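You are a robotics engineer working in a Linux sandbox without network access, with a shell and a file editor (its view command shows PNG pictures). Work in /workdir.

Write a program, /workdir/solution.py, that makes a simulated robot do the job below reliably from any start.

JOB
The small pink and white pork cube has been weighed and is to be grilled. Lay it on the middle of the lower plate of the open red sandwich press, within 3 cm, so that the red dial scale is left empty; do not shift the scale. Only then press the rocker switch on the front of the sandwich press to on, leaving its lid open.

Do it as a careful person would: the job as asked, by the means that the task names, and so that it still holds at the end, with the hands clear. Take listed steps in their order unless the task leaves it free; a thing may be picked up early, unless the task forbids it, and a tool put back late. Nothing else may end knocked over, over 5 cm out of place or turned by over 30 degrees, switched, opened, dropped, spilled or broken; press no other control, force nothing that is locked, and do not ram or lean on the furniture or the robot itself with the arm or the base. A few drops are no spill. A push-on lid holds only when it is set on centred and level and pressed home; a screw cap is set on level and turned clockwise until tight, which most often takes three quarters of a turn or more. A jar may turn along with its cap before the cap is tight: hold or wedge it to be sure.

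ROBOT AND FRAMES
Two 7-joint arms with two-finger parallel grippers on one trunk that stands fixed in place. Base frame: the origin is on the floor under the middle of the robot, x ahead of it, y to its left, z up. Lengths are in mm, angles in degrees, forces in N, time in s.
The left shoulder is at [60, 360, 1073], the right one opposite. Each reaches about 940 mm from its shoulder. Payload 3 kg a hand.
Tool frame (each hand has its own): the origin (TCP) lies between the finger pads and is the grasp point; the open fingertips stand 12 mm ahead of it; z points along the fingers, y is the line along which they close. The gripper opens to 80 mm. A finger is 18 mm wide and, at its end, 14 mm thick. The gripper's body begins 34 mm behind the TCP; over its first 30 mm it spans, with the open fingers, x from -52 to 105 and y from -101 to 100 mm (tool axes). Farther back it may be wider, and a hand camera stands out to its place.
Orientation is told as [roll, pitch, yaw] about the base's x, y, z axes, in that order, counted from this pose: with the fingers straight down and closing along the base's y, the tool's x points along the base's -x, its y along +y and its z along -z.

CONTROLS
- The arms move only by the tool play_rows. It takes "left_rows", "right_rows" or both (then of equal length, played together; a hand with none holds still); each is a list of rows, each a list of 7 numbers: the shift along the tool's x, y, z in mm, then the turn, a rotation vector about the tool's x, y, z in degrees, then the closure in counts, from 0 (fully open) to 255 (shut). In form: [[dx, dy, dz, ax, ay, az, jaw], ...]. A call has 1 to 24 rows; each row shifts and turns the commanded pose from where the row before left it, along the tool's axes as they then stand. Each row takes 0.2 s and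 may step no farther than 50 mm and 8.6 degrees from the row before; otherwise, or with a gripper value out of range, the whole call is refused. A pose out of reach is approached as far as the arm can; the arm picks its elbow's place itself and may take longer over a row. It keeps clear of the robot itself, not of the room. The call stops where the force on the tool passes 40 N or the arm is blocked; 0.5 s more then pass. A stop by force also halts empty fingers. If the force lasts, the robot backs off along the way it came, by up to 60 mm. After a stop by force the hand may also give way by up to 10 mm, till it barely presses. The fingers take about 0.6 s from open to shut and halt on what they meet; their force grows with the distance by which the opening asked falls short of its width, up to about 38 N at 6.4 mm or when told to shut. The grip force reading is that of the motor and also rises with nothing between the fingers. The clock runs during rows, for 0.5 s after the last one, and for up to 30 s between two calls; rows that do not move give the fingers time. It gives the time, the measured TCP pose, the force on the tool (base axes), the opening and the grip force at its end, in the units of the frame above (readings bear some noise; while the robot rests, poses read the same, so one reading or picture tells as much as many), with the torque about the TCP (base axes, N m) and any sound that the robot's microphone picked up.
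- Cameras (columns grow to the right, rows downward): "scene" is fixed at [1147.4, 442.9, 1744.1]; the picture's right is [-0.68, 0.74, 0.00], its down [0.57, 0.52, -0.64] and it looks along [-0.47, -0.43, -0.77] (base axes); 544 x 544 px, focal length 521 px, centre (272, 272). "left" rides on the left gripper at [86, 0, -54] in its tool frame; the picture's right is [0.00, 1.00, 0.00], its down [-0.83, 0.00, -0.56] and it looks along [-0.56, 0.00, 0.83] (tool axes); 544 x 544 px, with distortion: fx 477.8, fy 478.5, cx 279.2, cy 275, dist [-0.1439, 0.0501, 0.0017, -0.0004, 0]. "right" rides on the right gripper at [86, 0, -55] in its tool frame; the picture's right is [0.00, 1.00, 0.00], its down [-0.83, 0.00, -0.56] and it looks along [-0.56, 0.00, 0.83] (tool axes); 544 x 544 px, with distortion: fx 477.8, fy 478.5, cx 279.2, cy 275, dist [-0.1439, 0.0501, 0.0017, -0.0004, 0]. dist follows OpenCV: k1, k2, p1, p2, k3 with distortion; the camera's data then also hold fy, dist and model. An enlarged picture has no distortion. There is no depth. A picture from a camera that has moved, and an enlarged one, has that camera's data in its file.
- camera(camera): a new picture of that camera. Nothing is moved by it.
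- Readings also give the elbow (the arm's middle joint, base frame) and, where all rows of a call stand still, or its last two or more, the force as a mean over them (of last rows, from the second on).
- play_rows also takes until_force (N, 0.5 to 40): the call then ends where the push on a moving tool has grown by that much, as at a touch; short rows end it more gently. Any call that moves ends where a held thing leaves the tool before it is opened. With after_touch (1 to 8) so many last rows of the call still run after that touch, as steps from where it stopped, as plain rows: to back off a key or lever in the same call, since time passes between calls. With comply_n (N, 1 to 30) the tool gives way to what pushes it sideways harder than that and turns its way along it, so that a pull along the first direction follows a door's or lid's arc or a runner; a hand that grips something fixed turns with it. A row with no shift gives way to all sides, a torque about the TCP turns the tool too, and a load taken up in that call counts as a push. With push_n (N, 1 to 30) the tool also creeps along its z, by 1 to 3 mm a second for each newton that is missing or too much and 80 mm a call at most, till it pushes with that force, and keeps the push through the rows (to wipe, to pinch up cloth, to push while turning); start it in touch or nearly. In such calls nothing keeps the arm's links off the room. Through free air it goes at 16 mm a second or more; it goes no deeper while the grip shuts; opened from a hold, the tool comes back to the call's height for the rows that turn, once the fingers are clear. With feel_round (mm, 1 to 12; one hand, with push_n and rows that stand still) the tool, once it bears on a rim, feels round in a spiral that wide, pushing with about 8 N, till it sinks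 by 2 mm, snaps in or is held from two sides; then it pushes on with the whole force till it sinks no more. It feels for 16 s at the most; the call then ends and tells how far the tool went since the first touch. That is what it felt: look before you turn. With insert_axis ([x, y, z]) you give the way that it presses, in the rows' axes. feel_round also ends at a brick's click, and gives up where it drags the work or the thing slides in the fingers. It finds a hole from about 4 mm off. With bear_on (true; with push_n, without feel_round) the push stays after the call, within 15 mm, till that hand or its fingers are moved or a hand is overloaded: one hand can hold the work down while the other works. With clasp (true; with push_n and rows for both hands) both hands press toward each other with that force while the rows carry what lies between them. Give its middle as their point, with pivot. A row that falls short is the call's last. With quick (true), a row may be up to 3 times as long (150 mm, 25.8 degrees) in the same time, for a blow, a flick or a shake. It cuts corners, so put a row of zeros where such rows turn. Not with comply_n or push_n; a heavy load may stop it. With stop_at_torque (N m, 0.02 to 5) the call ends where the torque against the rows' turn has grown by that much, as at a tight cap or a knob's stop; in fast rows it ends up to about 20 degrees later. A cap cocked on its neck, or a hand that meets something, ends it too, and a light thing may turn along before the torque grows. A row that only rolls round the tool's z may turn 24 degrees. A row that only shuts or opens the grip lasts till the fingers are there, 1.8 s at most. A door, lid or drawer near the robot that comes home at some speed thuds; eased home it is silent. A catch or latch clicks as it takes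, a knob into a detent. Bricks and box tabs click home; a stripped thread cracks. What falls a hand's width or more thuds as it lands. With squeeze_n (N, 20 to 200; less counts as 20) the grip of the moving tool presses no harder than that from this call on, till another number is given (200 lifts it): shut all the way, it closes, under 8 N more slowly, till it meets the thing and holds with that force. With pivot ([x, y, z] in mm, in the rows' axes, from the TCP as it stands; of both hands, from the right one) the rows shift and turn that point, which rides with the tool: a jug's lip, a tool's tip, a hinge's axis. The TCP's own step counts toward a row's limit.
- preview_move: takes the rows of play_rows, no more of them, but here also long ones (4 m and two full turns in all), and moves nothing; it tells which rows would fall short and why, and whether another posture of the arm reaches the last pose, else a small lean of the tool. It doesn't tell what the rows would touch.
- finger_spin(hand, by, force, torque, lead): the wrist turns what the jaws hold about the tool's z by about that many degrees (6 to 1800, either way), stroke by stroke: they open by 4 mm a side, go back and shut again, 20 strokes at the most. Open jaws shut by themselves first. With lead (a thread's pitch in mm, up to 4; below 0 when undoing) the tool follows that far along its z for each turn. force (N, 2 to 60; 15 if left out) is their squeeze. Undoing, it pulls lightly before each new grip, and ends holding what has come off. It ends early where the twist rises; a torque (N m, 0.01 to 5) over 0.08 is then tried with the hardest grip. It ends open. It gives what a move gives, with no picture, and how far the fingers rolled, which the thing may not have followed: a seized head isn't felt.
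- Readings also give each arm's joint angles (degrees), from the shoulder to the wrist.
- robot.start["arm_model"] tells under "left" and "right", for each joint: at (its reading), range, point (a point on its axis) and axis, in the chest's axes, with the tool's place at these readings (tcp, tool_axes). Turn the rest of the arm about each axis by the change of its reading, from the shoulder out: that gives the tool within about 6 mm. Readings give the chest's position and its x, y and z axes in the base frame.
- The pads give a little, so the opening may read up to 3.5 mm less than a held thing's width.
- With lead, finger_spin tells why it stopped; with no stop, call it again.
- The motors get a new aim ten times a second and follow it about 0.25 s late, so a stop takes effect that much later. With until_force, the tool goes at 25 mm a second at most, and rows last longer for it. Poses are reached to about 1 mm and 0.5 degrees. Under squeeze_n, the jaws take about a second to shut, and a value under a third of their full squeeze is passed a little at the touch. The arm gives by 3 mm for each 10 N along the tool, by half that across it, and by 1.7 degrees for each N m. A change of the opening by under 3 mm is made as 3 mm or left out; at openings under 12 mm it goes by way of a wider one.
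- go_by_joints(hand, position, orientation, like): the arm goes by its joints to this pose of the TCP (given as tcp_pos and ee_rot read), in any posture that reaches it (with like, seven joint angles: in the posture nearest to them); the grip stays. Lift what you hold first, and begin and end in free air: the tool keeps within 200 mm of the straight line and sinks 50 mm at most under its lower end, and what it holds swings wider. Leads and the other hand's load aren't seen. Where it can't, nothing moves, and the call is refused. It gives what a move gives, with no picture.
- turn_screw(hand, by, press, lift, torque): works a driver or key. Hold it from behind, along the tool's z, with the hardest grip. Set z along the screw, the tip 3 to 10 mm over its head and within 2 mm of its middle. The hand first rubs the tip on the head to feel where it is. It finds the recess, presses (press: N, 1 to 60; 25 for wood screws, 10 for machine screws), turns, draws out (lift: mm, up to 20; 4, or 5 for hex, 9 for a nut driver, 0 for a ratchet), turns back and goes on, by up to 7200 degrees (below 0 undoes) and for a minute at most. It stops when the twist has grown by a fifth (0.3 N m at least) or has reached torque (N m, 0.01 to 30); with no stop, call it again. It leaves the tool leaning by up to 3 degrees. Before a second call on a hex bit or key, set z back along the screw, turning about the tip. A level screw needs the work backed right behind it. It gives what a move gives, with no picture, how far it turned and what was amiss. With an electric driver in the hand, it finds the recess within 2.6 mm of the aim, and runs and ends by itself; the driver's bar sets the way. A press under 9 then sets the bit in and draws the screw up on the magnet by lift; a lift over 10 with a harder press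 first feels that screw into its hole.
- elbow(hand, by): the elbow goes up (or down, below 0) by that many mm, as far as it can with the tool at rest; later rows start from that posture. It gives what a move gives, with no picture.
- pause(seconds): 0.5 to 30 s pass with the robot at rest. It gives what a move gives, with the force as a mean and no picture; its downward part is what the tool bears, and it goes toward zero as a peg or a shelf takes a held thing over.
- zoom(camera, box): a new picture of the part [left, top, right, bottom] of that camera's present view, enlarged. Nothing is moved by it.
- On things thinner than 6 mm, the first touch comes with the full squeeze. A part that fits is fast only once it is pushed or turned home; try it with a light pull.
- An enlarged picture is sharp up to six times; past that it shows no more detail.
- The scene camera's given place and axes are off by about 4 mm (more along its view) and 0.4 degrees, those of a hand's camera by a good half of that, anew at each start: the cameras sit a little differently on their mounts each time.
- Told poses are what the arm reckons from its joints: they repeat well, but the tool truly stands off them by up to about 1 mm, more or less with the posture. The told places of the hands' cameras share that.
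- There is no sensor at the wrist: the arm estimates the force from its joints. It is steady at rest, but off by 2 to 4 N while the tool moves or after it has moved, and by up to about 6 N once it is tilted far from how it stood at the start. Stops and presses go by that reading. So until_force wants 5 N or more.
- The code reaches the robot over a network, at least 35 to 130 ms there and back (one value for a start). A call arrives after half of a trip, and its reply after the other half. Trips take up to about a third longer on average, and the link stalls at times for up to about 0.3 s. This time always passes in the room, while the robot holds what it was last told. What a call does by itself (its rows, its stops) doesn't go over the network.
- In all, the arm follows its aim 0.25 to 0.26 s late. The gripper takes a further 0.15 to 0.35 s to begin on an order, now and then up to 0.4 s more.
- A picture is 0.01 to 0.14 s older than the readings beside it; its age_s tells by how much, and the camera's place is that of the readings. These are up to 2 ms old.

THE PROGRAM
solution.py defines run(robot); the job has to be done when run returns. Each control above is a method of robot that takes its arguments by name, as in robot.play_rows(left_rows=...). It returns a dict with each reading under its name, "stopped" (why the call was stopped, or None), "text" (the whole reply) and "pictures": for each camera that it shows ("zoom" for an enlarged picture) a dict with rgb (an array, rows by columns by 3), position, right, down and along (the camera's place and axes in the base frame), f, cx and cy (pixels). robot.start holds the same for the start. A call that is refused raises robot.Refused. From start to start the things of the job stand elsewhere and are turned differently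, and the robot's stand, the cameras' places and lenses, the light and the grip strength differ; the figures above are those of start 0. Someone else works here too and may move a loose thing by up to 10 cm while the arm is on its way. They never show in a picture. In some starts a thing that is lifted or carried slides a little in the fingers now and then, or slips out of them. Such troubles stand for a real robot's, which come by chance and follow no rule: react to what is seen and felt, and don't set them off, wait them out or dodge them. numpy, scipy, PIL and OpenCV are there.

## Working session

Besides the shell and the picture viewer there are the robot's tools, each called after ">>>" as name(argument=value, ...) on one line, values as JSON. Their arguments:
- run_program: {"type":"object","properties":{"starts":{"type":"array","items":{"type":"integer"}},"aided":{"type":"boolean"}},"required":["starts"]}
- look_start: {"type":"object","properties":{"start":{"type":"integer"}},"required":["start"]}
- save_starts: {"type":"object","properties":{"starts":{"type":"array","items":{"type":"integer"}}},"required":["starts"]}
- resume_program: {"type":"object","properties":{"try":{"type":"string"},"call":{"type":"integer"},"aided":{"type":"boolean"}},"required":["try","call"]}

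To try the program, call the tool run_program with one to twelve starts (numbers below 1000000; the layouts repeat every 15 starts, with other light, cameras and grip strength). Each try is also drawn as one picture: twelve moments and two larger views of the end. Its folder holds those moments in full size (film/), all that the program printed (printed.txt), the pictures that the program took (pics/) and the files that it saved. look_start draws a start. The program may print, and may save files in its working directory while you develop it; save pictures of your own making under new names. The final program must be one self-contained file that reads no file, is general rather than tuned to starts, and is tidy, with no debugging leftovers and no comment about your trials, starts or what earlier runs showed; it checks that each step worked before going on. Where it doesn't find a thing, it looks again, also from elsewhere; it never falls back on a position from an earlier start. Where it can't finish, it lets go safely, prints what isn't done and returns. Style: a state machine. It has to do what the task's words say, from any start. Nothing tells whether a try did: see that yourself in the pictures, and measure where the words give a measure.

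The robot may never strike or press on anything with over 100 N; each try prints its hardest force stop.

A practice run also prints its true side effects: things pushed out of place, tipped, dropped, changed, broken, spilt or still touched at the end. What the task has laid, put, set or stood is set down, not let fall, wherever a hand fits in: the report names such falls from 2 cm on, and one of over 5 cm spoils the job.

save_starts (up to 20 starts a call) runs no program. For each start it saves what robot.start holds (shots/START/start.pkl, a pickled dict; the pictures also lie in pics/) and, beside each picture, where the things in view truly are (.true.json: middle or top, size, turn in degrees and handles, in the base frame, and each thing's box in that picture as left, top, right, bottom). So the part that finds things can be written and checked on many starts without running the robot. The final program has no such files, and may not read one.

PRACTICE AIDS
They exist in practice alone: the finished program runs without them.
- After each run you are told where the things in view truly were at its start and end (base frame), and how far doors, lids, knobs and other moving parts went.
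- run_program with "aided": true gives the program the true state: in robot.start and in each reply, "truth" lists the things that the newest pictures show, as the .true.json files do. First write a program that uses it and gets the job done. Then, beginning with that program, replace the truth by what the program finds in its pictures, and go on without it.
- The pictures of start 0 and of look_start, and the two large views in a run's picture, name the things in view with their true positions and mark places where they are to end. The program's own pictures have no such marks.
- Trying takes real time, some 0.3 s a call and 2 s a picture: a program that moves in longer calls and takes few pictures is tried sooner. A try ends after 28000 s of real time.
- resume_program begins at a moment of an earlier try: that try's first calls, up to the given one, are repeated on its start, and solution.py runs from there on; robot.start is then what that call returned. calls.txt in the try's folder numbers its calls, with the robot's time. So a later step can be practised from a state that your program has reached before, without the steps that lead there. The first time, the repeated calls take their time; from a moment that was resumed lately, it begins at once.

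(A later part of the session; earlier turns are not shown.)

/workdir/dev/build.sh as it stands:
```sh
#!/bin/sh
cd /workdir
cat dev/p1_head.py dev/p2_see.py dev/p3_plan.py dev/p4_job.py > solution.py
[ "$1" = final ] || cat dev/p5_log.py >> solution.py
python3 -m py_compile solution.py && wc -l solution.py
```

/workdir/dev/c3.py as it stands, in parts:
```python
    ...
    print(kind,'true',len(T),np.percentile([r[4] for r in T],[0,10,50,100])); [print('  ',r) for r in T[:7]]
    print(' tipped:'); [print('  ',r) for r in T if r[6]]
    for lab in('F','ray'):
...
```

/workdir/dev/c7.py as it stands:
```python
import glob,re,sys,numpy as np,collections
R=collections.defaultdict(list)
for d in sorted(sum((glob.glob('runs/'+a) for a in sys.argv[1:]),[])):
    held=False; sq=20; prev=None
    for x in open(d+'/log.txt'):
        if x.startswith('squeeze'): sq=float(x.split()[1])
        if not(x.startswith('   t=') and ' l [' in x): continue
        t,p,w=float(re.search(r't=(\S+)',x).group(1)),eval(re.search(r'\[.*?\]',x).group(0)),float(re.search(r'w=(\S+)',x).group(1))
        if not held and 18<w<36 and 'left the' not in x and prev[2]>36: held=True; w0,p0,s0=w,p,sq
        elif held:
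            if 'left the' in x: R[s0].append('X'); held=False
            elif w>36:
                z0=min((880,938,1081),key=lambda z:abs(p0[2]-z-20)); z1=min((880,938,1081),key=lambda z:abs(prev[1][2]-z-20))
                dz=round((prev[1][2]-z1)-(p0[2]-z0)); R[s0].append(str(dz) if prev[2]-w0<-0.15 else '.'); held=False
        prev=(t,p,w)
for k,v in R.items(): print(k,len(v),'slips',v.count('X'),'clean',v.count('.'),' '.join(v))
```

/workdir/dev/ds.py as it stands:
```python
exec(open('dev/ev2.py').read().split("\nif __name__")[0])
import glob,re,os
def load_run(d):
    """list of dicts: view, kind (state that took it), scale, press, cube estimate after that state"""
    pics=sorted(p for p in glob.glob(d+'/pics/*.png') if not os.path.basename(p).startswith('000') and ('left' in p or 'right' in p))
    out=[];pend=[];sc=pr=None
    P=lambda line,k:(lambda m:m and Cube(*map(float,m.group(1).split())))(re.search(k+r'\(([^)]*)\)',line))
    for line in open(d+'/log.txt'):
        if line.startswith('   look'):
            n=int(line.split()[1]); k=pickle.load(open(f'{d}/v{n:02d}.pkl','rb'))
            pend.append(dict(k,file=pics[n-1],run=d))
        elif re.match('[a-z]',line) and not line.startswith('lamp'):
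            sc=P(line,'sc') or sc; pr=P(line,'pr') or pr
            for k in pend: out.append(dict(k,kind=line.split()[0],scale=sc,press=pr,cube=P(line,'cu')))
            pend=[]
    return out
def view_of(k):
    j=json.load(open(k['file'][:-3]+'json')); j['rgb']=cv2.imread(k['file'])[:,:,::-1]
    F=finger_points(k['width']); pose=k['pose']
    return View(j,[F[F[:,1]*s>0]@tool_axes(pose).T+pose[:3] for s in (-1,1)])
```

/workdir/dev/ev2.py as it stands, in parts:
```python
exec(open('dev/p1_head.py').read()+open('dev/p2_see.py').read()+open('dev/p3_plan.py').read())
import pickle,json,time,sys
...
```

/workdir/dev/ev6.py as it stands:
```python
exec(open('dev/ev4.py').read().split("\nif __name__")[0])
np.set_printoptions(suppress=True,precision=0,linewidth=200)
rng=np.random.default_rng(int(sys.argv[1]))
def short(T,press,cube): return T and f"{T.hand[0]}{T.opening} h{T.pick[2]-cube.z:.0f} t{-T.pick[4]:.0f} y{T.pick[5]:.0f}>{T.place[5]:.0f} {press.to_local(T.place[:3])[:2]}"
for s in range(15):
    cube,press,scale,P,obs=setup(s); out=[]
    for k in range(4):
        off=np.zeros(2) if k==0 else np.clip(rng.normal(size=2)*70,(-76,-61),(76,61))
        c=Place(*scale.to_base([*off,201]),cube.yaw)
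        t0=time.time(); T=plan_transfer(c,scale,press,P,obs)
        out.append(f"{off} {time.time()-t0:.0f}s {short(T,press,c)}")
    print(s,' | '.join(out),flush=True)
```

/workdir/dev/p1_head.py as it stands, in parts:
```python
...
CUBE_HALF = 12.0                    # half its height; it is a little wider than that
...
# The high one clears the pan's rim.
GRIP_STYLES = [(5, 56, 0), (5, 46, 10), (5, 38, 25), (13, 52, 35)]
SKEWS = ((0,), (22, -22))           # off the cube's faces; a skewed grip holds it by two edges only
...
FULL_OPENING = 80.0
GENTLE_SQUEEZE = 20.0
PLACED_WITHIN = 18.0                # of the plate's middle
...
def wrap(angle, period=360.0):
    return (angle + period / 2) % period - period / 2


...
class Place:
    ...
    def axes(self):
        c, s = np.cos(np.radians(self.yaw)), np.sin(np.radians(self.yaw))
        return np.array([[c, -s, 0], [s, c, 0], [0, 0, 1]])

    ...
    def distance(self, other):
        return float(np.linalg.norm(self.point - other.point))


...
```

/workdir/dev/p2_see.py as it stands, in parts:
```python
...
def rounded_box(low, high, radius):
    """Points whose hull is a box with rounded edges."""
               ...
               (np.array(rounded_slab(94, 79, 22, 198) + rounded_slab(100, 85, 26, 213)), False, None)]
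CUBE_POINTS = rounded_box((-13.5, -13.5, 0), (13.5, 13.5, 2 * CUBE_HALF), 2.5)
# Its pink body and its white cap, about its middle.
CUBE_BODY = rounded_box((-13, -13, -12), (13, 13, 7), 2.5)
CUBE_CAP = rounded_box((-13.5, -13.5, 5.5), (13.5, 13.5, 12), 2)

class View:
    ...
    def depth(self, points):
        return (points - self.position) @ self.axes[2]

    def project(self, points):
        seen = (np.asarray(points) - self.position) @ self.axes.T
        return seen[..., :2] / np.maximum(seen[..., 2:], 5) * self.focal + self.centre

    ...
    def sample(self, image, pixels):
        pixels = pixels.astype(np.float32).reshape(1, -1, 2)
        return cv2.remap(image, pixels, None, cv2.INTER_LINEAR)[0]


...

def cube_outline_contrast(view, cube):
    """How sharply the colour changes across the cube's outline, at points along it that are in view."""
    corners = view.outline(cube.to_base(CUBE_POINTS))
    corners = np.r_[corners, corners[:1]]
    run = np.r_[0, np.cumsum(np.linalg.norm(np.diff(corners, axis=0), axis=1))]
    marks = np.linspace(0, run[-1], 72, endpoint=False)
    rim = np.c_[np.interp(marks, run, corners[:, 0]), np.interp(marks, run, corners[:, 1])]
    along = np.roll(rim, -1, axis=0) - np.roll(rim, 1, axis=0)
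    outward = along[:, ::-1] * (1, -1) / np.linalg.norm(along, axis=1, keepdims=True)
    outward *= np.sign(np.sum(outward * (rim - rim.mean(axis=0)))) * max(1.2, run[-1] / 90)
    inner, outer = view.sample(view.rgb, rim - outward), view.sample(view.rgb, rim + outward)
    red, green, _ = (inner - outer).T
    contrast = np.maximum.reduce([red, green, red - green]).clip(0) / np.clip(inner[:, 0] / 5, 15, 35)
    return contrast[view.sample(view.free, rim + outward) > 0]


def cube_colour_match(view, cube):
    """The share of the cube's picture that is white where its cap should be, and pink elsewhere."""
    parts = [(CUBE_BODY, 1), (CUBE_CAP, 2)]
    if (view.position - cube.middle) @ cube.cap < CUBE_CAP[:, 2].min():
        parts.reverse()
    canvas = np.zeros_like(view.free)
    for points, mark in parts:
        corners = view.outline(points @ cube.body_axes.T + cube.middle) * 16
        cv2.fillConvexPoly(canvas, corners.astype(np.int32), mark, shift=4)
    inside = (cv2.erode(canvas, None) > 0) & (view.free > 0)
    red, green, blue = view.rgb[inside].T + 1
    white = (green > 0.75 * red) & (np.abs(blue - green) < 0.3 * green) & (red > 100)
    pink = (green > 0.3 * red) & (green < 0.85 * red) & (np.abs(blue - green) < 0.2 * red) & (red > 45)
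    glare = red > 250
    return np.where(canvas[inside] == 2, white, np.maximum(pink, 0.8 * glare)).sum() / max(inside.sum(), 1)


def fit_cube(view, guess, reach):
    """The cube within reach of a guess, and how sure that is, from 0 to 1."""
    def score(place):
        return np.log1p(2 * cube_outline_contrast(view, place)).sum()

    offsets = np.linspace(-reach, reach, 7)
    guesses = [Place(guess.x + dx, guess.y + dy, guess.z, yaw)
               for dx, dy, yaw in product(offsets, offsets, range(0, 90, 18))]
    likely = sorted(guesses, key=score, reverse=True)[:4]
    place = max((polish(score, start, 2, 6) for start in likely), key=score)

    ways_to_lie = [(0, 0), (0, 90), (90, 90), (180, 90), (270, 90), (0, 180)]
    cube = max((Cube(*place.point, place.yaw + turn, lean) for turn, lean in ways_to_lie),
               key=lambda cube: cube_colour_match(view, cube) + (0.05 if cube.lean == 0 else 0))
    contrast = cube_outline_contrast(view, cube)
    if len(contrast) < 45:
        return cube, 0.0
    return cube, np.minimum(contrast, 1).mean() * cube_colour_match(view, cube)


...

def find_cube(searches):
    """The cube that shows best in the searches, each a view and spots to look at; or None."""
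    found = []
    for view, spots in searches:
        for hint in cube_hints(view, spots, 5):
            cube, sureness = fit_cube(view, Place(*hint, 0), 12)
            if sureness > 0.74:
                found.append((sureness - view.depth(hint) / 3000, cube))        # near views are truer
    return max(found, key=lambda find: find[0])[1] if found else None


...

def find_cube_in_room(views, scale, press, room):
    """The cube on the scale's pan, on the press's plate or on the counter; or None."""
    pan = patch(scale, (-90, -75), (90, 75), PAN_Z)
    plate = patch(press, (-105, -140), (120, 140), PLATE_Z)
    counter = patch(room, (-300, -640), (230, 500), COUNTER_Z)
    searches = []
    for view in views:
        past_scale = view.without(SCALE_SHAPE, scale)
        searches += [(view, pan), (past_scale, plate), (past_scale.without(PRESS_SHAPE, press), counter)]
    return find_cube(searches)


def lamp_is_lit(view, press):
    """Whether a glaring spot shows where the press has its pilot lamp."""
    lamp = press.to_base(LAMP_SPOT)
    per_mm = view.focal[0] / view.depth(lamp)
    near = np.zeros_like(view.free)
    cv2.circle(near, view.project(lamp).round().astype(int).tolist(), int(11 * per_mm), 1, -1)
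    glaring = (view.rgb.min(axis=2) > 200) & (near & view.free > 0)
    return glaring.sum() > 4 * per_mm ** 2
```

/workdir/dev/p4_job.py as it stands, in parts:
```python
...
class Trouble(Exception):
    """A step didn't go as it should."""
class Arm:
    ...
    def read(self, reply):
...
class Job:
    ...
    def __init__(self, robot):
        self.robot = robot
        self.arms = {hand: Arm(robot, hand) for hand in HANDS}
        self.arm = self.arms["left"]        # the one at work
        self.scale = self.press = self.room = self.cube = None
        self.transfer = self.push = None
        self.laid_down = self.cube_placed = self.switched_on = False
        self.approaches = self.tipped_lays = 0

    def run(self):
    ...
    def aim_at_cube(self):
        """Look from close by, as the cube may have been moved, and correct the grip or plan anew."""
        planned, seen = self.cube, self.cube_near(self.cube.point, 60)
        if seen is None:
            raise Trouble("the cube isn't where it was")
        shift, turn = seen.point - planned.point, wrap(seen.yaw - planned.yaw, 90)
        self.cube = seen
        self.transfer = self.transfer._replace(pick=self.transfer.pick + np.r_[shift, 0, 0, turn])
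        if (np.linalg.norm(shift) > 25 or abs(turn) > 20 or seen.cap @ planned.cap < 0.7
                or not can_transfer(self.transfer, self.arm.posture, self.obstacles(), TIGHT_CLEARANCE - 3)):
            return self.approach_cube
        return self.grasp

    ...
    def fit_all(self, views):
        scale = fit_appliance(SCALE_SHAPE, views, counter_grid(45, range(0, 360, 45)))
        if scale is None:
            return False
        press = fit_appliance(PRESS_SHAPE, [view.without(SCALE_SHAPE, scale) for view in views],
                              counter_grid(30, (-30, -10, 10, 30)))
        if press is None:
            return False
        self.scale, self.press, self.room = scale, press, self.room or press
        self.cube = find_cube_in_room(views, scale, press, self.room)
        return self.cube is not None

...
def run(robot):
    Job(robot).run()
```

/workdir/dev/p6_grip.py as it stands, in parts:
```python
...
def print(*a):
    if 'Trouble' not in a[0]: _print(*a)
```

>>> run_program(starts=[108,120,123], aided=true)

```text
start 108: the program ran to its end; ended at 1247 s after 710 calls; force stops 0; side effects: none; picture: runs/014_start108/film.png
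truly, at the start (base frame, mm): pork cube middle [746.0, -190.0, 1093.0], turned -178.0 degrees; second sandwich press plate top [889.0, 140.0, 938.0], turned -90.0 degrees; sandwich press switch middle [769.0, 30.0, 908.0], turned to -7.0 degrees (shut -7.0, open 7.0); dial scale middle [743.0, -190.0, 962.0], turned -88.0 degrees; scale pan middle [746.0, -190.0, 1080.0], slid to 0.2 (shut -3.0, open 24.0)
truly, at the end (base frame, mm): pork cube middle [858.0, 175.0, 950.0], turned 147.0 degrees; second sandwich press plate top [889.0, 140.0, 938.0], turned -90.0 degrees; sandwich press switch middle [769.0, 30.0, 908.0], turned to -7.0 degrees (shut -7.0, open 7.0); dial scale middle [743.0, -190.0, 962.0], turned -88.0 degrees; sandwich press middle [906.0, 140.0, 914.0], turned -90.0 degrees; sandwich press plate middle [1069.0, 140.0, 1086.0], turned to 100.0 degrees (shut 0.0, open 100.0); sandwich press cord middle [1049.0, 221.0, 892.0]; game drawer middle [799.0, 50.0, 735.0], slid to 0.0 (shut 0.0, open 370.0); sandwich press plug middle [1123.0, 260.0, 970.0], turned -90.0 degrees; scale pan middle [746.0, -190.0, 1081.0], slid to 0.0 (shut -3.0, open 24.0)
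truly, parts that move: sandwich press switch turns from -7 (shut) to 7 (open) degrees: -7 at the start, -7 to -7 on the way, -7 at the end; scale pan slides from -3 (shut) to 24 (open) mm: 0.2 at the start, 0 to 0.3 on the way, 0 at the end; radio volume knob turns from 0 (shut) to 270 (open) degrees: 0 at the start, 0 to 0 on the way, 0 at the end; radio tuning knob turns from 0 (shut) to 270 (open) degrees: 0 at the start, 0 to 0 on the way, 0 at the end; battery drawer slides from 0 (shut) to 370 (open) mm: 0 at the start, 0 to 0 on the way, 0 at the end; game drawer slides from 0 (shut) to 370 (open) mm: 0 at the start, 0 to 0 on the way, 0 at the end; sandwich press plate turns from 0 (shut) to 100 (open) degrees: 100 at the start, 100 to 100 on the way, 100 at the end; receipt drawer slides from 0 (shut) to 370 (open) mm: 0 at the start, 0 to 0 on the way, 0 at the end
Not done: the cube isn't seen on the middle of the plate.
Not done: the press isn't switched on.

start 120: the program ran to its end; ended at 1507 s after 948 calls; force stops 0; side effects: none; picture: runs/014_start120/film.png
truly, at the start (base frame, mm): pork cube middle [844.0, -229.0, 1093.0], turned -36.0 degrees; second sandwich press plate top [889.0, 140.0, 938.0], turned -90.0 degrees; sandwich press switch middle [769.0, 30.0, 908.0], turned to -7.0 degrees (shut -7.0, open 7.0); dial scale middle [846.0, -231.0, 962.0], turned 54.0 degrees; scale pan middle [844.0, -229.0, 1080.0], slid to 0.2 (shut -3.0, open 24.0); calculator middle [710.0, -420.0, 890.0], turned -80.0 degrees
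truly, at the end (base frame, mm): pork cube middle [854.0, 175.0, 950.0], turned -33.0 degrees; second sandwich press plate top [889.0, 140.0, 938.0], turned -90.0 degrees; sandwich press switch middle [769.0, 30.0, 908.0], turned to -7.0 degrees (shut -7.0, open 7.0); dial scale middle [846.0, -231.0, 962.0], turned 54.0 degrees; sandwich press middle [906.0, 140.0, 914.0], turned -90.0 degrees; sandwich press plate middle [1069.0, 140.0, 1086.0], turned to 100.0 degrees (shut 0.0, open 100.0); sandwich press cord middle [1049.0, 221.0, 892.0]; sandwich press plug middle [1123.0, 260.0, 970.0], turned -90.0 degrees; game drawer middle [799.0, 50.0, 735.0], slid to 0.0 (shut 0.0, open 370.0); scale pan middle [844.0, -229.0, 1081.0], slid to 0.0 (shut -3.0, open 24.0); turon roll middle [1050.0, 540.0, 911.0], turned -90.0 degrees
truly, parts that move: sandwich press switch turns from -7 (shut) to 7 (open) degrees: -7 at the start, -7 to -7 on the way, -7 at the end; scale pan slides from -3 (shut) to 24 (open) mm: 0.2 at the start, 0 to 0.4 on the way, 0 at the end; radio volume knob turns from 0 (shut) to 270 (open) degrees: 0 at the start, 0 to 0 on the way, 0 at the end; radio tuning knob turns from 0 (shut) to 270 (open) degrees: 0 at the start, 0 to 0 on the way, 0 at the end; battery drawer slides from 0 (shut) to 370 (open) mm: 0 at the start, 0 to 0 on the way, 0 at the end; sandwich press plate turns from 0 (shut) to 100 (open) degrees: 100 at the start, 100 to 100 on the way, 100 at the end; game drawer slides from 0 (shut) to 370 (open) mm: 0 at the start, 0 to 0 on the way, 0 at the end
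Not done: the cube isn't seen on the middle of the plate.
Not done: the press isn't switched on.

start 123: the program ran to its end; ended at 1540 s after 941 calls; force stops 0; side effects: none; picture: runs/014_start123/film.png
truly, at the start (base frame, mm): pork cube middle [746.0, -190.0, 1093.0], turned -178.0 degrees; second sandwich press plate top [889.0, 140.0, 938.0], turned -90.0 degrees; sandwich press switch middle [769.0, 30.0, 908.0], turned to -7.0 degrees (shut -7.0, open 7.0); dial scale middle [743.0, -190.0, 962.0], turned -88.0 degrees; scale pan middle [746.0, -190.0, 1080.0], slid to 0.2 (shut -3.0, open 24.0); right cake case door middle [838.0, 520.0, 1060.0], slid to 0.0 (shut 0.0, open 240.0); steamed cake middle [955.0, 450.0, 1070.0], turned -90.0 degrees
truly, at the end (base frame, mm): pork cube middle [857.0, 176.0, 950.0], turned 167.0 degrees; second sandwich press plate top [889.0, 140.0, 938.0], turned -90.0 degrees; sandwich press switch middle [769.0, 30.0, 908.0], turned to -7.0 degrees (shut -7.0, open 7.0); dial scale middle [743.0, -190.0, 962.0], turned -88.0 degrees; sandwich press middle [906.0, 140.0, 914.0], turned -90.0 degrees; sandwich press plate middle [1069.0, 140.0, 1086.0], turned to 100.0 degrees (shut 0.0, open 100.0); sandwich press cord middle [1049.0, 221.0, 892.0]; game drawer middle [799.0, 50.0, 735.0], slid to 0.0 (shut 0.0, open 370.0); right cake case door middle [838.0, 520.0, 1060.0], slid to 0.0 (shut 0.0, open 240.0); scale pan middle [746.0, -190.0, 1081.0], slid to 0.0 (shut -3.0, open 24.0); turon roll middle [1050.0, 540.0, 911.0], turned -90.0 degrees
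truly, parts that move: sandwich press switch turns from -7 (shut) to 7 (open) degrees: -7 at the start, -7 to -7 on the way, -7 at the end; scale pan slides from -3 (shut) to 24 (open) mm: 0.2 at the start, 0 to 0.2 on the way, 0 at the end; right cake case door slides from 0 (shut) to 240 (open) mm: 0 at the start, 0 to 0 on the way, 0 at the end; radio volume knob turns from 0 (shut) to 270 (open) degrees: 0 at the start, 0 to 0 on the way, 0 at the end; radio tuning knob turns from 0 (shut) to 270 (open) degrees: 0 at the start, 0 to 0 on the way, 0 at the end; battery drawer slides from 0 (shut) to 370 (open) mm: 0 at the start, 0 to 0 on the way, 0 at the end; game drawer slides from 0 (shut) to 370 (open) mm: 0 at the start, 0 to 0 on the way, 0 at the end; sandwich press plate turns from 0 (shut) to 100 (open) degrees: 100 at the start, 100 to 100 on the way, 100 at the end
Not done: the cube isn't seen on the middle of the plate.
Not done: the press isn't switched on.
```

```bash
cd /workdir; for s in 108 120 123; do python3 dev/c7.py "014_start$s"; done
```

```text
32.0 8 slips 1 clean 2 7 4 5 . . 1 X 2
20.0 3 slips 1 clean 2 X . .
20.0 35 slips 7 clean 21 . X . . X X . 6 X X . . . . . 16 . X 14 . . . 14 . . . . 15 . X . 8 . . 5
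32.0 34 slips 4 clean 21 . 2 . . . . 4 X . X . 3 10 . 14 . . . 13 . 3 . . . . X . . . . 5 2 . X
20.0 35 slips 0 clean 35 . . . . . . . . . . . . . . . . . . . . . . . . . . . . . . . . . . .
32.0 34 slips 0 clean 32 . . . . . . . . . . . . 1 . . . . . . . . . . . 0 . . . . . . . . .
```

```bash
cd /workdir; grep -v '^   t=\|^   look\|^squeeze\|^      cube' runs/014_start108/log.txt | sed -e 's/sc([^)]*) pr([^)]*)//' | cut -c1-110 | paste -sd'|' | sed 's/|survey/\nsurvey/g' | awk 'NR<=9 || NR%12==0' | cut -c1-330
```

```text
survey  cu(749 -191 1081 5 0)|approach_cube ('right', '(749 -191 1109 0 48 185)', '(819 32 966 0 48 147)')|aim_at_cube cu(747 -188 1081 2 0)|grasp w=24.0|carry w=12.5|recover w=51.6
survey  cu(740 38 880 57 0)|approach_cube ('left', '(740 38 899 0 -20 -11)', '(858 175 957 0 -20 -13)')|aim_at_cube cu(741 35 880 55 0)|grasp w=24.7|carry w=14.2|recover w=55.7
survey  cu(747 133 880 13 0)|approach_cube ('left', '(747 133 899 0 -20 13)', '(859 175 957 0 -20 7)')|aim_at_cube cu(748 132 880 13 0)|grasp w=22.6|carry w=22.1|approach_cube ('left', '(860 174 957 0 -20 7)', '(859 125 957 0 -20 4)')|aim_at_cube cu(860 174 938 7 0)|grasp w=22.1|carry w=21.6
survey  cu(858 125 938 -2 0)|approach_cube ('left', '(858 125 957 0 -20 -2)', '(858 176 957 0 -20 7)')|aim_at_cube cu(858 125 938 -2 0)|recover w=55.4
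survey  cu(858 124 938 -2 0)|approach_cube ('left', '(858 124 957 0 -20 -2)', '(858 175 957 0 -20 7)')|aim_at_cube cu(858 124 938 -2 0)|recover w=55.4|approach_cube ('left', '(858 125 957 0 -20 -6)', '(858 175 957 0 -20 -13)')|aim_at_cube cu(858 125 938 1 0)|grasp w=22.1|carry w=22.3
survey  cu(858 174 938 -16 0)|approach_cube ('left', '(858 174 957 0 -20 -16)', '(859 125 957 0 -20 -16)')|aim_at_cube cu(858 174 938 -16 0)|recover w=55.4|approach_cube ('left', '(858 173 957 0 -20 -4)', '(859 125 957 0 -20 -16)')|aim_at_cube cu(858 173 938 -4 0)|recover w=55.4
survey  cu(858 175 938 74 0)|approach_cube ('left', '(858 175 957 0 -20 -16)', '(859 126 957 0 -20 -16)')|aim_at_cube cu(858 175 938 74 0)|recover w=55.4
survey  cu(857 175 938 74 0)|approach_cube ('left', '(857 175 957 0 -20 -16)', '(858 126 957 0 -20 -16)')|aim_at_cube cu(857 175 938 74 0)|recover w=55.4
survey  cu(858 174 938 -15 0)|approach_cube ('left', '(858 174 957 0 -20 -15)', '(859 125 957 0 -20 -16)')|aim_at_cube cu(858 174 938 -15 0)|recover w=55.4
survey  cu(858 174 938 74 0)|approach_cube ('left', '(858 174 957 0 -20 -16)', '(859 126 957 0 -20 -16)')|aim_at_cube cu(858 174 938 74 0)|recover w=55.4
survey  cu(862 175 938 75 0)|approach_cube ('left', '(862 175 957 0 -20 -15)', '(859 126 957 0 -20 -16)')|aim_at_cube cu(862 175 938 75 0)|recover w=56.2
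survey  cu(859 125 938 70 0)|approach_cube ('left', '(859 125 957 0 -20 -20)', '(860 175 957 0 -20 -13)')|aim_at_cube cu(859 125 938 70 0)|recover w=55.7|approach_cube ('left', '(857 126 957 0 -20 -26)', '(860 175 957 0 -20 -33)')|aim_at_cube cu(857 126 938 70 0)|grasp w=22.6|carry w=22.6
survey  cu(858 175 938 61 0)|approach_cube ('left', '(858 175 957 0 -20 -29)', '(859 126 957 0 -20 -16)')|aim_at_cube cu(858 175 938 61 0)|recover w=55.4
```

```bash
cd /workdir; time python3 dev/c8.py '014_start108'
```

```text
70 [0.59 0.59 0.59 0.59 0.6  0.6  0.6  0.6  0.61 0.61 0.61 0.61 0.61 0.61
 0.61 0.61 0.61 0.61 0.61 0.61 0.61 0.61 0.61 0.61 0.61 0.62 0.62 0.62
 0.62 0.62]
real	0m7.738s
user	0m7.621s
sys	0m0.307s
```

View /workdir/dev/v.jpg

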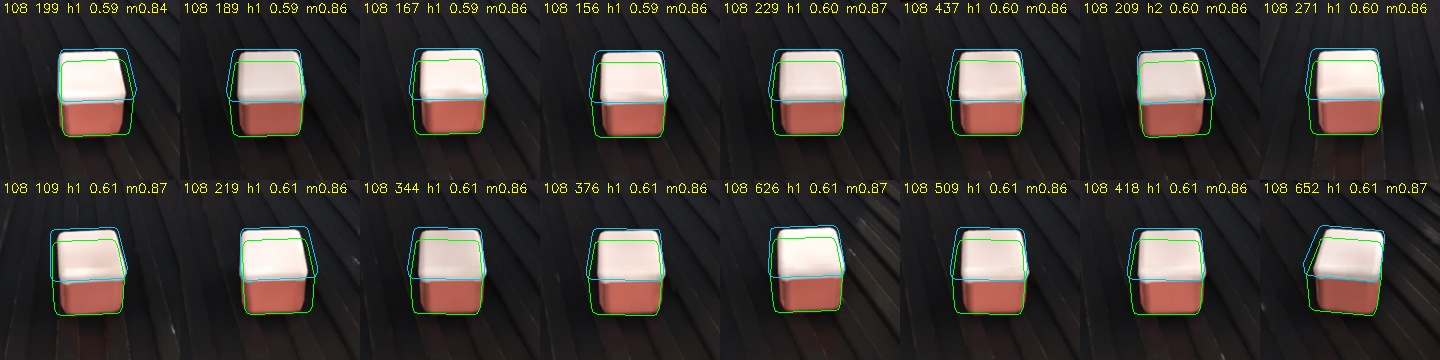

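```bash
cd /workdir; cat > dev/c9.py <<'EOF'
exec(open('dev/ds.py').read())
# measure the white cap's top face, by projecting its mask onto the level of the top
for d in sorted(sum((glob.glob('runs/'+a) for a in sys.argv[1:]),[])):
    out=[]
    for k in load_run(d):
        if k['kind']!='aim_at_cube' or not k['cube'] or k['cube'].lean: continue
        v=view_of(k); c=k['cube']
        # width across the view at the front of the cap
        ax=v.axes[0].copy(); ax[2]=0; ax/=np.linalg.norm(ax); fw=np.cross([0,0,1],ax); fw*=np.sign(fw@(v.position-c.point))
        if abs(wrap(np.degrees(np.arctan2(ax[1],ax[0]))-c.yaw,90))>12: continue
        s=np.arange(-25,25,0.1); P=c.point+(0,0,22)+fw*3+s[:,None]*ax
        g=v.sample(v.rgb,v.project(P))[:,1]; lo=np.minimum(g[:30].mean(),g[-30:].mean()); m=s[g>(np.percentile(g,80)+lo)/2]
        out.append(round(float(m.max()-m.min()),1))
    print(d[5:],out[:22])
EOF
python3 dev/c9.py '014*' '013*' '009_start10[58]' '010_start11[34]' '010_start120' '010_start123'; grep -m3 -A6 '"pork cube"' shots/3/pics/000_scene.true.json | head -20
```

```text
009_start105 [26.7, 26.9, 28.2, 28.2]
009_start108 [27.6, 27.5, 27.2]
010_start113 [25.9, 25.8]
010_start114 [28.3]
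010_start120 [25.5, 26.7]
010_start123 []
013_start121 [27.3, 24.8, 27.3, 27.2, 27.1, 27.1, 27.1, 27.3, 27.1, 27.1, 26.5, 26.3, 26.5, 26.4, 26.3, 26.3, 26.2, 26.6]
013_start122 [26.2, 26.3, 26.3, 26.3, 26.3, 26.2, 26.3, 26.2, 26.4, 26.2, 26.4, 26.3, 26.4, 26.4, 26.3, 26.4, 26.3, 26.3, 26.3, 26.3, 26.4, 26.4]
013_start4 [28.3, 39.2, 27.9, 28.1, 27.6, 26.1, 25.2, 24.8, 24.6, 24.6, 24.9, 24.5, 24.6, 24.6, 24.8, 24.5, 24.5, 24.5, 26.9, 24.6, 24.4, 26.9]
014_start108 [25.5, 25.5, 24.0, 23.5, 23.4, 23.6, 23.2, 24.0, 23.2, 23.4, 23.5, 23.4, 23.2, 23.3, 23.4, 23.2, 23.5, 23.9, 24.4, 23.3, 23.8, 23.8]
014_start120 [27.1, 26.9, 26.8, 26.6, 26.4, 41.1, 22.6, 46.1, 20.4, 47.3, 27.9, 24.2, 44.0, 45.4, 37.1, 46.3, 20.2, 47.4, 28.4, 14.3, 43.4, 31.0]
014_start123 [26.9, 27.8, 26.9, 26.7, 26.6, 24.2, 24.3, 24.2, 24.3, 24.3, 24.1, 24.2, 24.3, 24.2, 24.2, 24.2, 24.2, 24.4, 24.3, 24.3, 24.3, 24.4]
{"time_s": 0.0, "things": [{"name": "pork cube", "centre": [746.0, -190.0, 1093.0], "size": [28.0, 26.0, 24.0], "yaw": -178.0, "tilt": 0, "foot_top_z": [1081.0, 1105.0], "box": [97, 216, 123, 240]}, {"name": "second sandwich press plate", "top": [889.0, 140.0, 938.0], "size": [250.0, 179.0], "yaw": -90.0}, {"name": "sandwich press switch", "centre": [769.0, 30.0, 908.0], "handles": [[767.0, 30.0, 901.0]], "moves": "turns", "axis": [0.0, -1.0, 0.0], "pivot": [771.0, 30.0, 908.0], "now": -7.0, "shut_open": [-7.0, 7.0], "box": [187, 397, 197, 411]}, {"name": "dial scale", "centre": [743.0, -190.0, 962.0], "size": [160.0, 135.0, 165.0], "yaw": -88.0, "tilt": 0, "foot_top_z": [880.0, 1045.0], "box": [60, 256, 185, 367]}, {"name": "scale pan", "centre": [746.0, -190.0, 1080.0], "moves": "slides", "axis": [0.0, 0.0, -1.0], "now": 0.2, "shut_open": [-3.0, 24.0], "box": [33, 184, 189, 288]}, {"name": "right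 cake case door", "centre": [838.0, 520.0, 1060.0], "handles": [[825.0, 410.0, 1050.0]], "moves": "slides", "axis": [0.0, 1.0, 0.0], "now": 0.0, "shut_open": [0.0, 240.0]}]}
```

```bash
cd /workdir; python3 - <<'EOF'
p='dev/p2_see.py'; s=open(p).read()
def rep(a,b):
    global s
    assert s.count(a)==1,(s.count(a),a)
    s=s.replace(a,b)
rep("rounded_box((-13.5, -13.5, 0), (13.5, 13.5, 2 * CUBE_HALF), 2.5)","rounded_box((-13, -13, 0), (13, 13, 2 * CUBE_HALF), 2.5)")
rep("rounded_box((-13, -13, -12), (13, 13, 7), 2.5)","rounded_box((-12.5, -12.5, -12), (12.5, 12.5, 7), 2.5)")
rep("rounded_box((-13.5, -13.5, 5.5), (13.5, 13.5, 12), 2)","rounded_box((-13, -13, 5.5), (13, 13, 12), 2)")
rep('''def cube_outline_contrast(view, cube):
    """How sharply the colour changes across the cube's outline, at points along it that are in view."""
''','''def cube_outline_contrast(view, cube, span):
    """How the colour changes across the cube's outline, from a span inside to a span outside.

    It is told for the points along the outline that are in view; 1 is a clear change.
    """
''')
rep("max(1.2, run[-1] / 90)","max(1.2, span * view.focal[0] / view.depth(cube.point))")
rep("np.log1p(2 * cube_outline_contrast(view, place)).sum()","sum(np.log1p(2 * cube_outline_contrast(view, place, span)).sum() for span in (1.2, 2.4))")
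rep("contrast = cube_outline_contrast(view, cube)","contrast = cube_outline_contrast(view, cube, 2.0)")
open(p,'w').write(s)
p='dev/p1_head.py'; s=open(p).read()
rep("GENTLE_SQUEEZE = 20.0","GENTLE_SQUEEZE = 25.0")
rep("[(5, 56, 0), (5, 46, 10), (5, 38, 25), (13, 52, 35)]","[(3.5, 56, 0), (3.5, 46, 10), (3.5, 38, 25), (13.5, 52, 35)]")
open(p,'w').write(s)
EOF
(python3 dev/c8.py '011*' '013*' '014*' > /tmp/a.txt & python3 dev/c3.py '009*' '010*' > /tmp/b.txt; wait); cat /tmp/a.txt; grep -v "'ray'" /tmp/b.txt
```

```text
338 [0.89 0.89 0.89 0.89 0.89 0.89 0.89 0.89 0.89 0.89 0.89 0.9  0.9  0.9
 0.9  0.9  0.9  0.9  0.9  0.9  0.9  0.9  0.9  0.9  0.9  0.9  0.9  0.9
 0.9  0.9 ]
aim true 40 [0.95 0.96 0.99 1.  ]
   ('105', '010_right', 'aim', 'T', 0.95, 0.95, 0, [842, -229, 1081])
   ('118', '008_left', 'aim', 'T', 0.96, 0.96, 0, [721, -93, 1081])
   ('118', '018_left', 'aim', 'T', 0.96, 0.96, 0, [721, -92, 1081])
   ('118', '027_left', 'aim', 'T', 0.96, 0.96, 0, [721, -93, 1081])
   ('118', '036_left', 'aim', 'T', 0.96, 0.96, 0, [721, -93, 1081])
   ('105', '038_left', 'aim', 'T', 0.97, 0.97, 0, [828, 32, 938])
   ('112', '009_right', 'aim', 'T', 0.97, 0.97, 0, [824, -158, 1081])
 tipped:
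   ('122', '031_left', 'aim', 'T', 0.99, 0.99, 90, [616, 62, 880])
aim F 27
   ('105', '038_left', 'aim', 'F', 0.54, 0.79, 180, [786, 18, 938])
   ('108', '021_right', 'aim', 'F', 0.54, 0.75, 0, [714, -316, 1081])
   ('108', '021_right', 'aim', 'F', 0.52, 0.76, 0, [745, -304, 1081])
   ('113', '034_left', 'aim', 'F', 0.51, 0.93, 90, [875, -1, 938])
   ('106', '008_left', 'aim', 'F', 0.5, 0.99, 90, [668, -156, 1081])
   ('121', '008_left', 'aim', 'F', 0.47, 0.89, 90, [638, -166, 1081])
aim ray 0
sur true 140 [0.   0.96 0.99 1.  ]
   ('121', '075_right', 'sur', 'T', 0.0, 0.95, 0, [881, 143, 938])
   ('121', '095_right', 'sur', 'T', 0.0, 0.95, 0, [881, 144, 938])
   ('122', '027_right', 'sur', 'T', 0.0, 1.0, 90, [616, 63, 880])
   ('122', '068_right', 'sur', 'T', 0.74, 0.74, 90, [842, 192, 938])
   ('122', '051_right', 'sur', 'T', 0.77, 0.77, 90, [842, 192, 938])
   ('122', '067_left', 'sur', 'T', 0.8, 0.8, 90, [851, 193, 938])
   ('107', '054_right', 'sur', 'T', 0.89, 0.94, 0, [846, 192, 938])
 tipped:
   ('122', '027_right', 'sur', 'T', 0.0, 1.0, 90, [616, 63, 880])
   ('122', '068_right', 'sur', 'T', 0.74, 0.74, 90, [842, 192, 938])
   ('122', '051_right', 'sur', 'T', 0.77, 0.77, 90, [842, 192, 938])
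   ('122', '067_left', 'sur', 'T', 0.8, 0.8, 90, [851, 193, 938])
   ('122', '050_left', 'sur', 'T', 0.91, 0.91, 90, [851, 193, 938])
   ('122', '026_left', 'sur', 'T', 0.92, 0.92, 90, [619, 60, 880])
sur F 1171
   ('105', '004_right', 'sur', 'F', 1.0, 1.0, 0, [846, -226, 1081])
   ('124', '003_left', 'sur', 'F', 1.0, 1.0, 0, [820, -106, 1081])
   ('124', '003_left', 'sur', 'F', 1.0, 1.0, 0, [820, -106, 1081])
   ('113', '003_left', 'sur', 'F', 0.82, 0.99, 180, [815, -158, 1081])
   ('110', '003_left', 'sur', 'F', 0.75, 0.92, 90, [966, -438, 880])
   ('113', '052_left', 'sur', 'F', 0.75, 1.0, 90, [806, -168, 1081])
sur ray 1
```

View /workdir/dev/v.jpg

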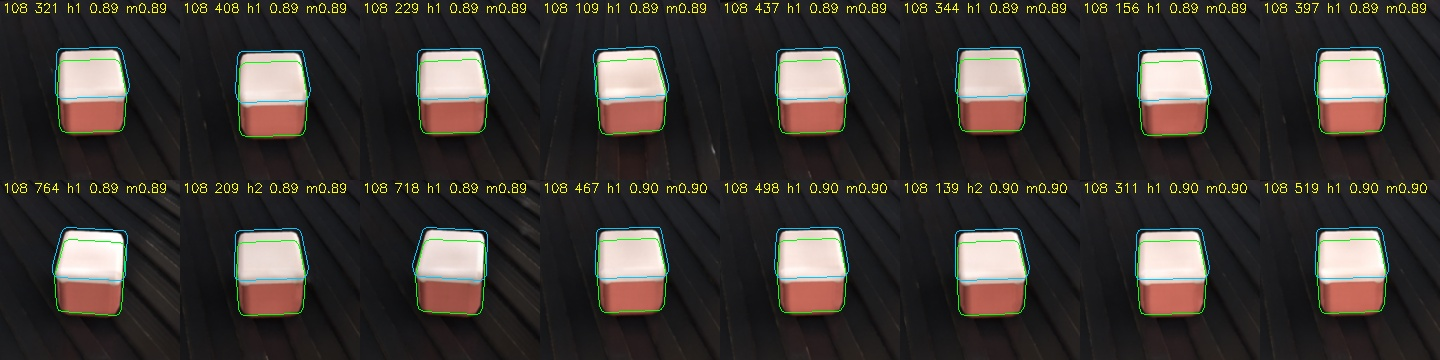

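```bash
cd /workdir; python3 - <<'EOF'
p='dev/p2_see.py'; s=open(p).read()
def rep(a,b):
    global s
    assert s.count(a)==1,(s.count(a),a)
    s=s.replace(a,b)
rep('''    """The share of the cube's picture that is white where its cap should be, and pink elsewhere."""''','''    """How well the cube's picture is white where its cap should be and pink elsewhere, from 0 to 1."""''')
rep('''    red, green, blue = view.rgb[inside].T + 1
''','''    if not inside.any():
        return 0.0
    on_cap = canvas[inside] == 2
    red, green, blue = view.rgb[inside].T + 1
''')
rep('''    return np.where(canvas[inside] == 2, white, np.maximum(pink, 0.8 * glare)).sum() / max(inside.sum(), 1)
''','''    match = np.where(on_cap, white, np.maximum(pink, 0.8 * glare)).mean()
    if 0.03 < on_cap.mean() < 0.97:         # a patch of one colour won't do where both should show
        paleness = green / red
        match *= np.clip(0.75 + 2 * (paleness[on_cap].mean() - paleness[~on_cap].mean()), 0.75, 1)
    return match
''')
open(p,'w').write(s)
EOF
sed -i "s/print(' tipped:'); \[print('  ',r) for r in T if r\[6\]\]/print(' tipped:',[(r[0],r[1],r[4]) for r in T if r[6]])/; s/F\[:6\]/F[:9]/" dev/c3.py
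(python3 dev/c8.py '011*' '013*' '014*' > /tmp/a.txt & python3 dev/c3.py '009*' '010*' > /tmp/b.txt; wait); cat /tmp/a.txt; grep -v "'ray'\|'aim', 'F'" /tmp/b.txt
```

```text
338 [0.68 0.73 0.75 0.75 0.76 0.77 0.81 0.81 0.84 0.86 0.88 0.88 0.88 0.89
 0.89 0.89 0.89 0.89 0.89 0.89 0.89 0.89 0.89 0.89 0.9  0.9  0.9  0.9
 0.9  0.9 ]
aim true 40 [0.72 0.96 0.99 1.  ]
   ('105', '010_right', 'aim', 'T', 0.72, 0.72, 0, [842, -229, 1081])
   ('118', '008_left', 'aim', 'T', 0.96, 0.96, 0, [721, -93, 1081])
   ('118', '018_left', 'aim', 'T', 0.96, 0.96, 0, [721, -92, 1081])
   ('118', '027_left', 'aim', 'T', 0.96, 0.96, 0, [721, -93, 1081])
   ('118', '036_left', 'aim', 'T', 0.96, 0.96, 0, [721, -93, 1081])
   ('105', '038_left', 'aim', 'T', 0.97, 0.97, 0, [828, 32, 938])
   ('112', '009_right', 'aim', 'T', 0.97, 0.97, 0, [824, -158, 1081])
 tipped: [('122', '031_left', 0.99)]
aim F 27
aim ray 0
sur true 140 [0.   0.96 0.99 1.  ]
   ('121', '075_right', 'sur', 'T', 0.0, 0.95, 0, [881, 143, 938])
   ('121', '095_right', 'sur', 'T', 0.0, 0.95, 0, [881, 144, 938])
   ('122', '027_right', 'sur', 'T', 0.0, 1.0, 90, [616, 63, 880])
   ('122', '067_left', 'sur', 'T', 0.72, 0.72, 90, [851, 193, 938])
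   ('122', '068_right', 'sur', 'T', 0.74, 0.74, 90, [842, 192, 938])
   ('122', '051_right', 'sur', 'T', 0.77, 0.77, 90, [842, 192, 938])
   ('122', '050_left', 'sur', 'T', 0.81, 0.81, 90, [851, 193, 938])
 tipped: [('122', '027_right', 0.0), ('122', '067_left', 0.72), ('122', '068_right', 0.74), ('122', '051_right', 0.77), ('122', '050_left', 0.81), ('122', '026_left', 0.85)]
sur F 1171
   ('105', '004_right', 'sur', 'F', 1.0, 1.0, 0, [846, -226, 1081])
   ('124', '003_left', 'sur', 'F', 1.0, 1.0, 0, [820, -106, 1081])
   ('124', '003_left', 'sur', 'F', 1.0, 1.0, 0, [820, -106, 1081])
   ('113', '003_left', 'sur', 'F', 0.82, 0.99, 180, [815, -158, 1081])
   ('110', '003_left', 'sur', 'F', 0.75, 0.92, 90, [966, -438, 880])
   ('110', '051_left', 'sur', 'F', 0.73, 0.92, 90, [967, -439, 880])
   ('122', '003_left', 'sur', 'F', 0.71, 1.0, 90, [987, -336, 880])
   ('122', '067_left', 'sur', 'F', 0.71, 1.0, 90, [986, -335, 880])
   ('122', '003_left', 'sur', 'F', 0.7, 1.0, 90, [990, -163, 880])
sur ray 1
```

```bash
cd /workdir; python3 - <<'EOF'
p='dev/p2_see.py'; s=open(p).read()
def rep(a,b):
    global s
    assert s.count(a)==1,(s.count(a),a)
    s=s.replace(a,b)
rep('''    if not inside.any():
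        return 0.0
    on_cap = canvas[inside] == 2
''','')
a=s.index("    match = np.where(on_cap"); b=s.index("    return match\n")+len("    return match\n")
s=s[:a]+"    return np.where(canvas[inside] == 2, white, np.maximum(pink, 0.8 * glare)).sum() / max(inside.sum(), 1)\n"+s[b:]
rep('''def find_cube(searches):
    """The cube that shows best in the searches, each a view and spots to look at; or None."""
''','''def find_cube(searches, blanks=()):
    """The cube that shows best in the searches, each a view and spots to look at; or None.

    What shows at a blank, a place where a close look has found nothing, counts for less.
    """
''')
rep('''            if sureness > 0.74:
''','''            sureness -= 0.1 * sum(cube.distance(blank) < 25 for blank in blanks)
            if sureness > 0.73:
''')
rep("def find_cube_in_room(views, scale, press, room):","def find_cube_in_room(views, scale, press, room, blanks):")
rep("    return find_cube(searches)\n","    return find_cube(searches, blanks)\n")
open(p,'w').write(s)
p='dev/p4_job.py'; s=open(p).read()
rep('''        if seen is None:
            raise Trouble("the cube isn't where it was")
''','''        if seen is None:
            self.blanks.append(planned)
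            raise Trouble("the cube isn't where it was")
''')
rep("find_cube_in_room(views, scale, press, self.room)","find_cube_in_room(views, scale, press, self.room, self.blanks)")
rep('''        self.transfer = self.push = None
''','''        self.transfer = self.push = None
        self.blanks = []
''')
open(p,'w').write(s)
p='dev/p2_see.py'; s=open(p).read()
rep("view.rgb.min(axis=2) > 200","view.rgb.min(axis=2) > 170")
open(p,'w').write(s)
EOF
grep -h '^lamp' runs/01*/log.txt runs/009*/log.txt | sort | uniq -c | sort -k4n | awk '{printf "%s/%s ", $4,$6}'; echo; sh dev/build.sh; (python3 dev/ev6.py 1 > /tmp/a.txt; cat /tmp/a.txt) 2>&1 | tail -20
```

```text
42/0.0 44/0.0 45/0.0 46/0.0 47/0.0 49/0.0 51/0.0 52/0.0 55/0.0 56/0.0 61/0.0 62/0.0 65/0.0 66/0.0 71/0.0 225/11.8 234/11.9 235/12.5 242/11.2 243/12.9 246/12.2 248/12.9 252/14.8 252/17.2 255/13.9 255/14.6 255/14.7 255/15.0 255/16.7 255/15.2 255/15.7 
1131 solution.py
Traceback (most recent call last):
  File "/workdir/dev/ev6.py", line 10, in <module>
    t0=time.time(); T=plan_transfer(c,scale,press,P,obs)
                      ~~~~~~~~~~~~~^^^^^^^^^^^^^^^^^^^^^
  File "<string>", line 692, in plan_transfer
AttributeError: 'Place' object has no attribute 'lean'
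```

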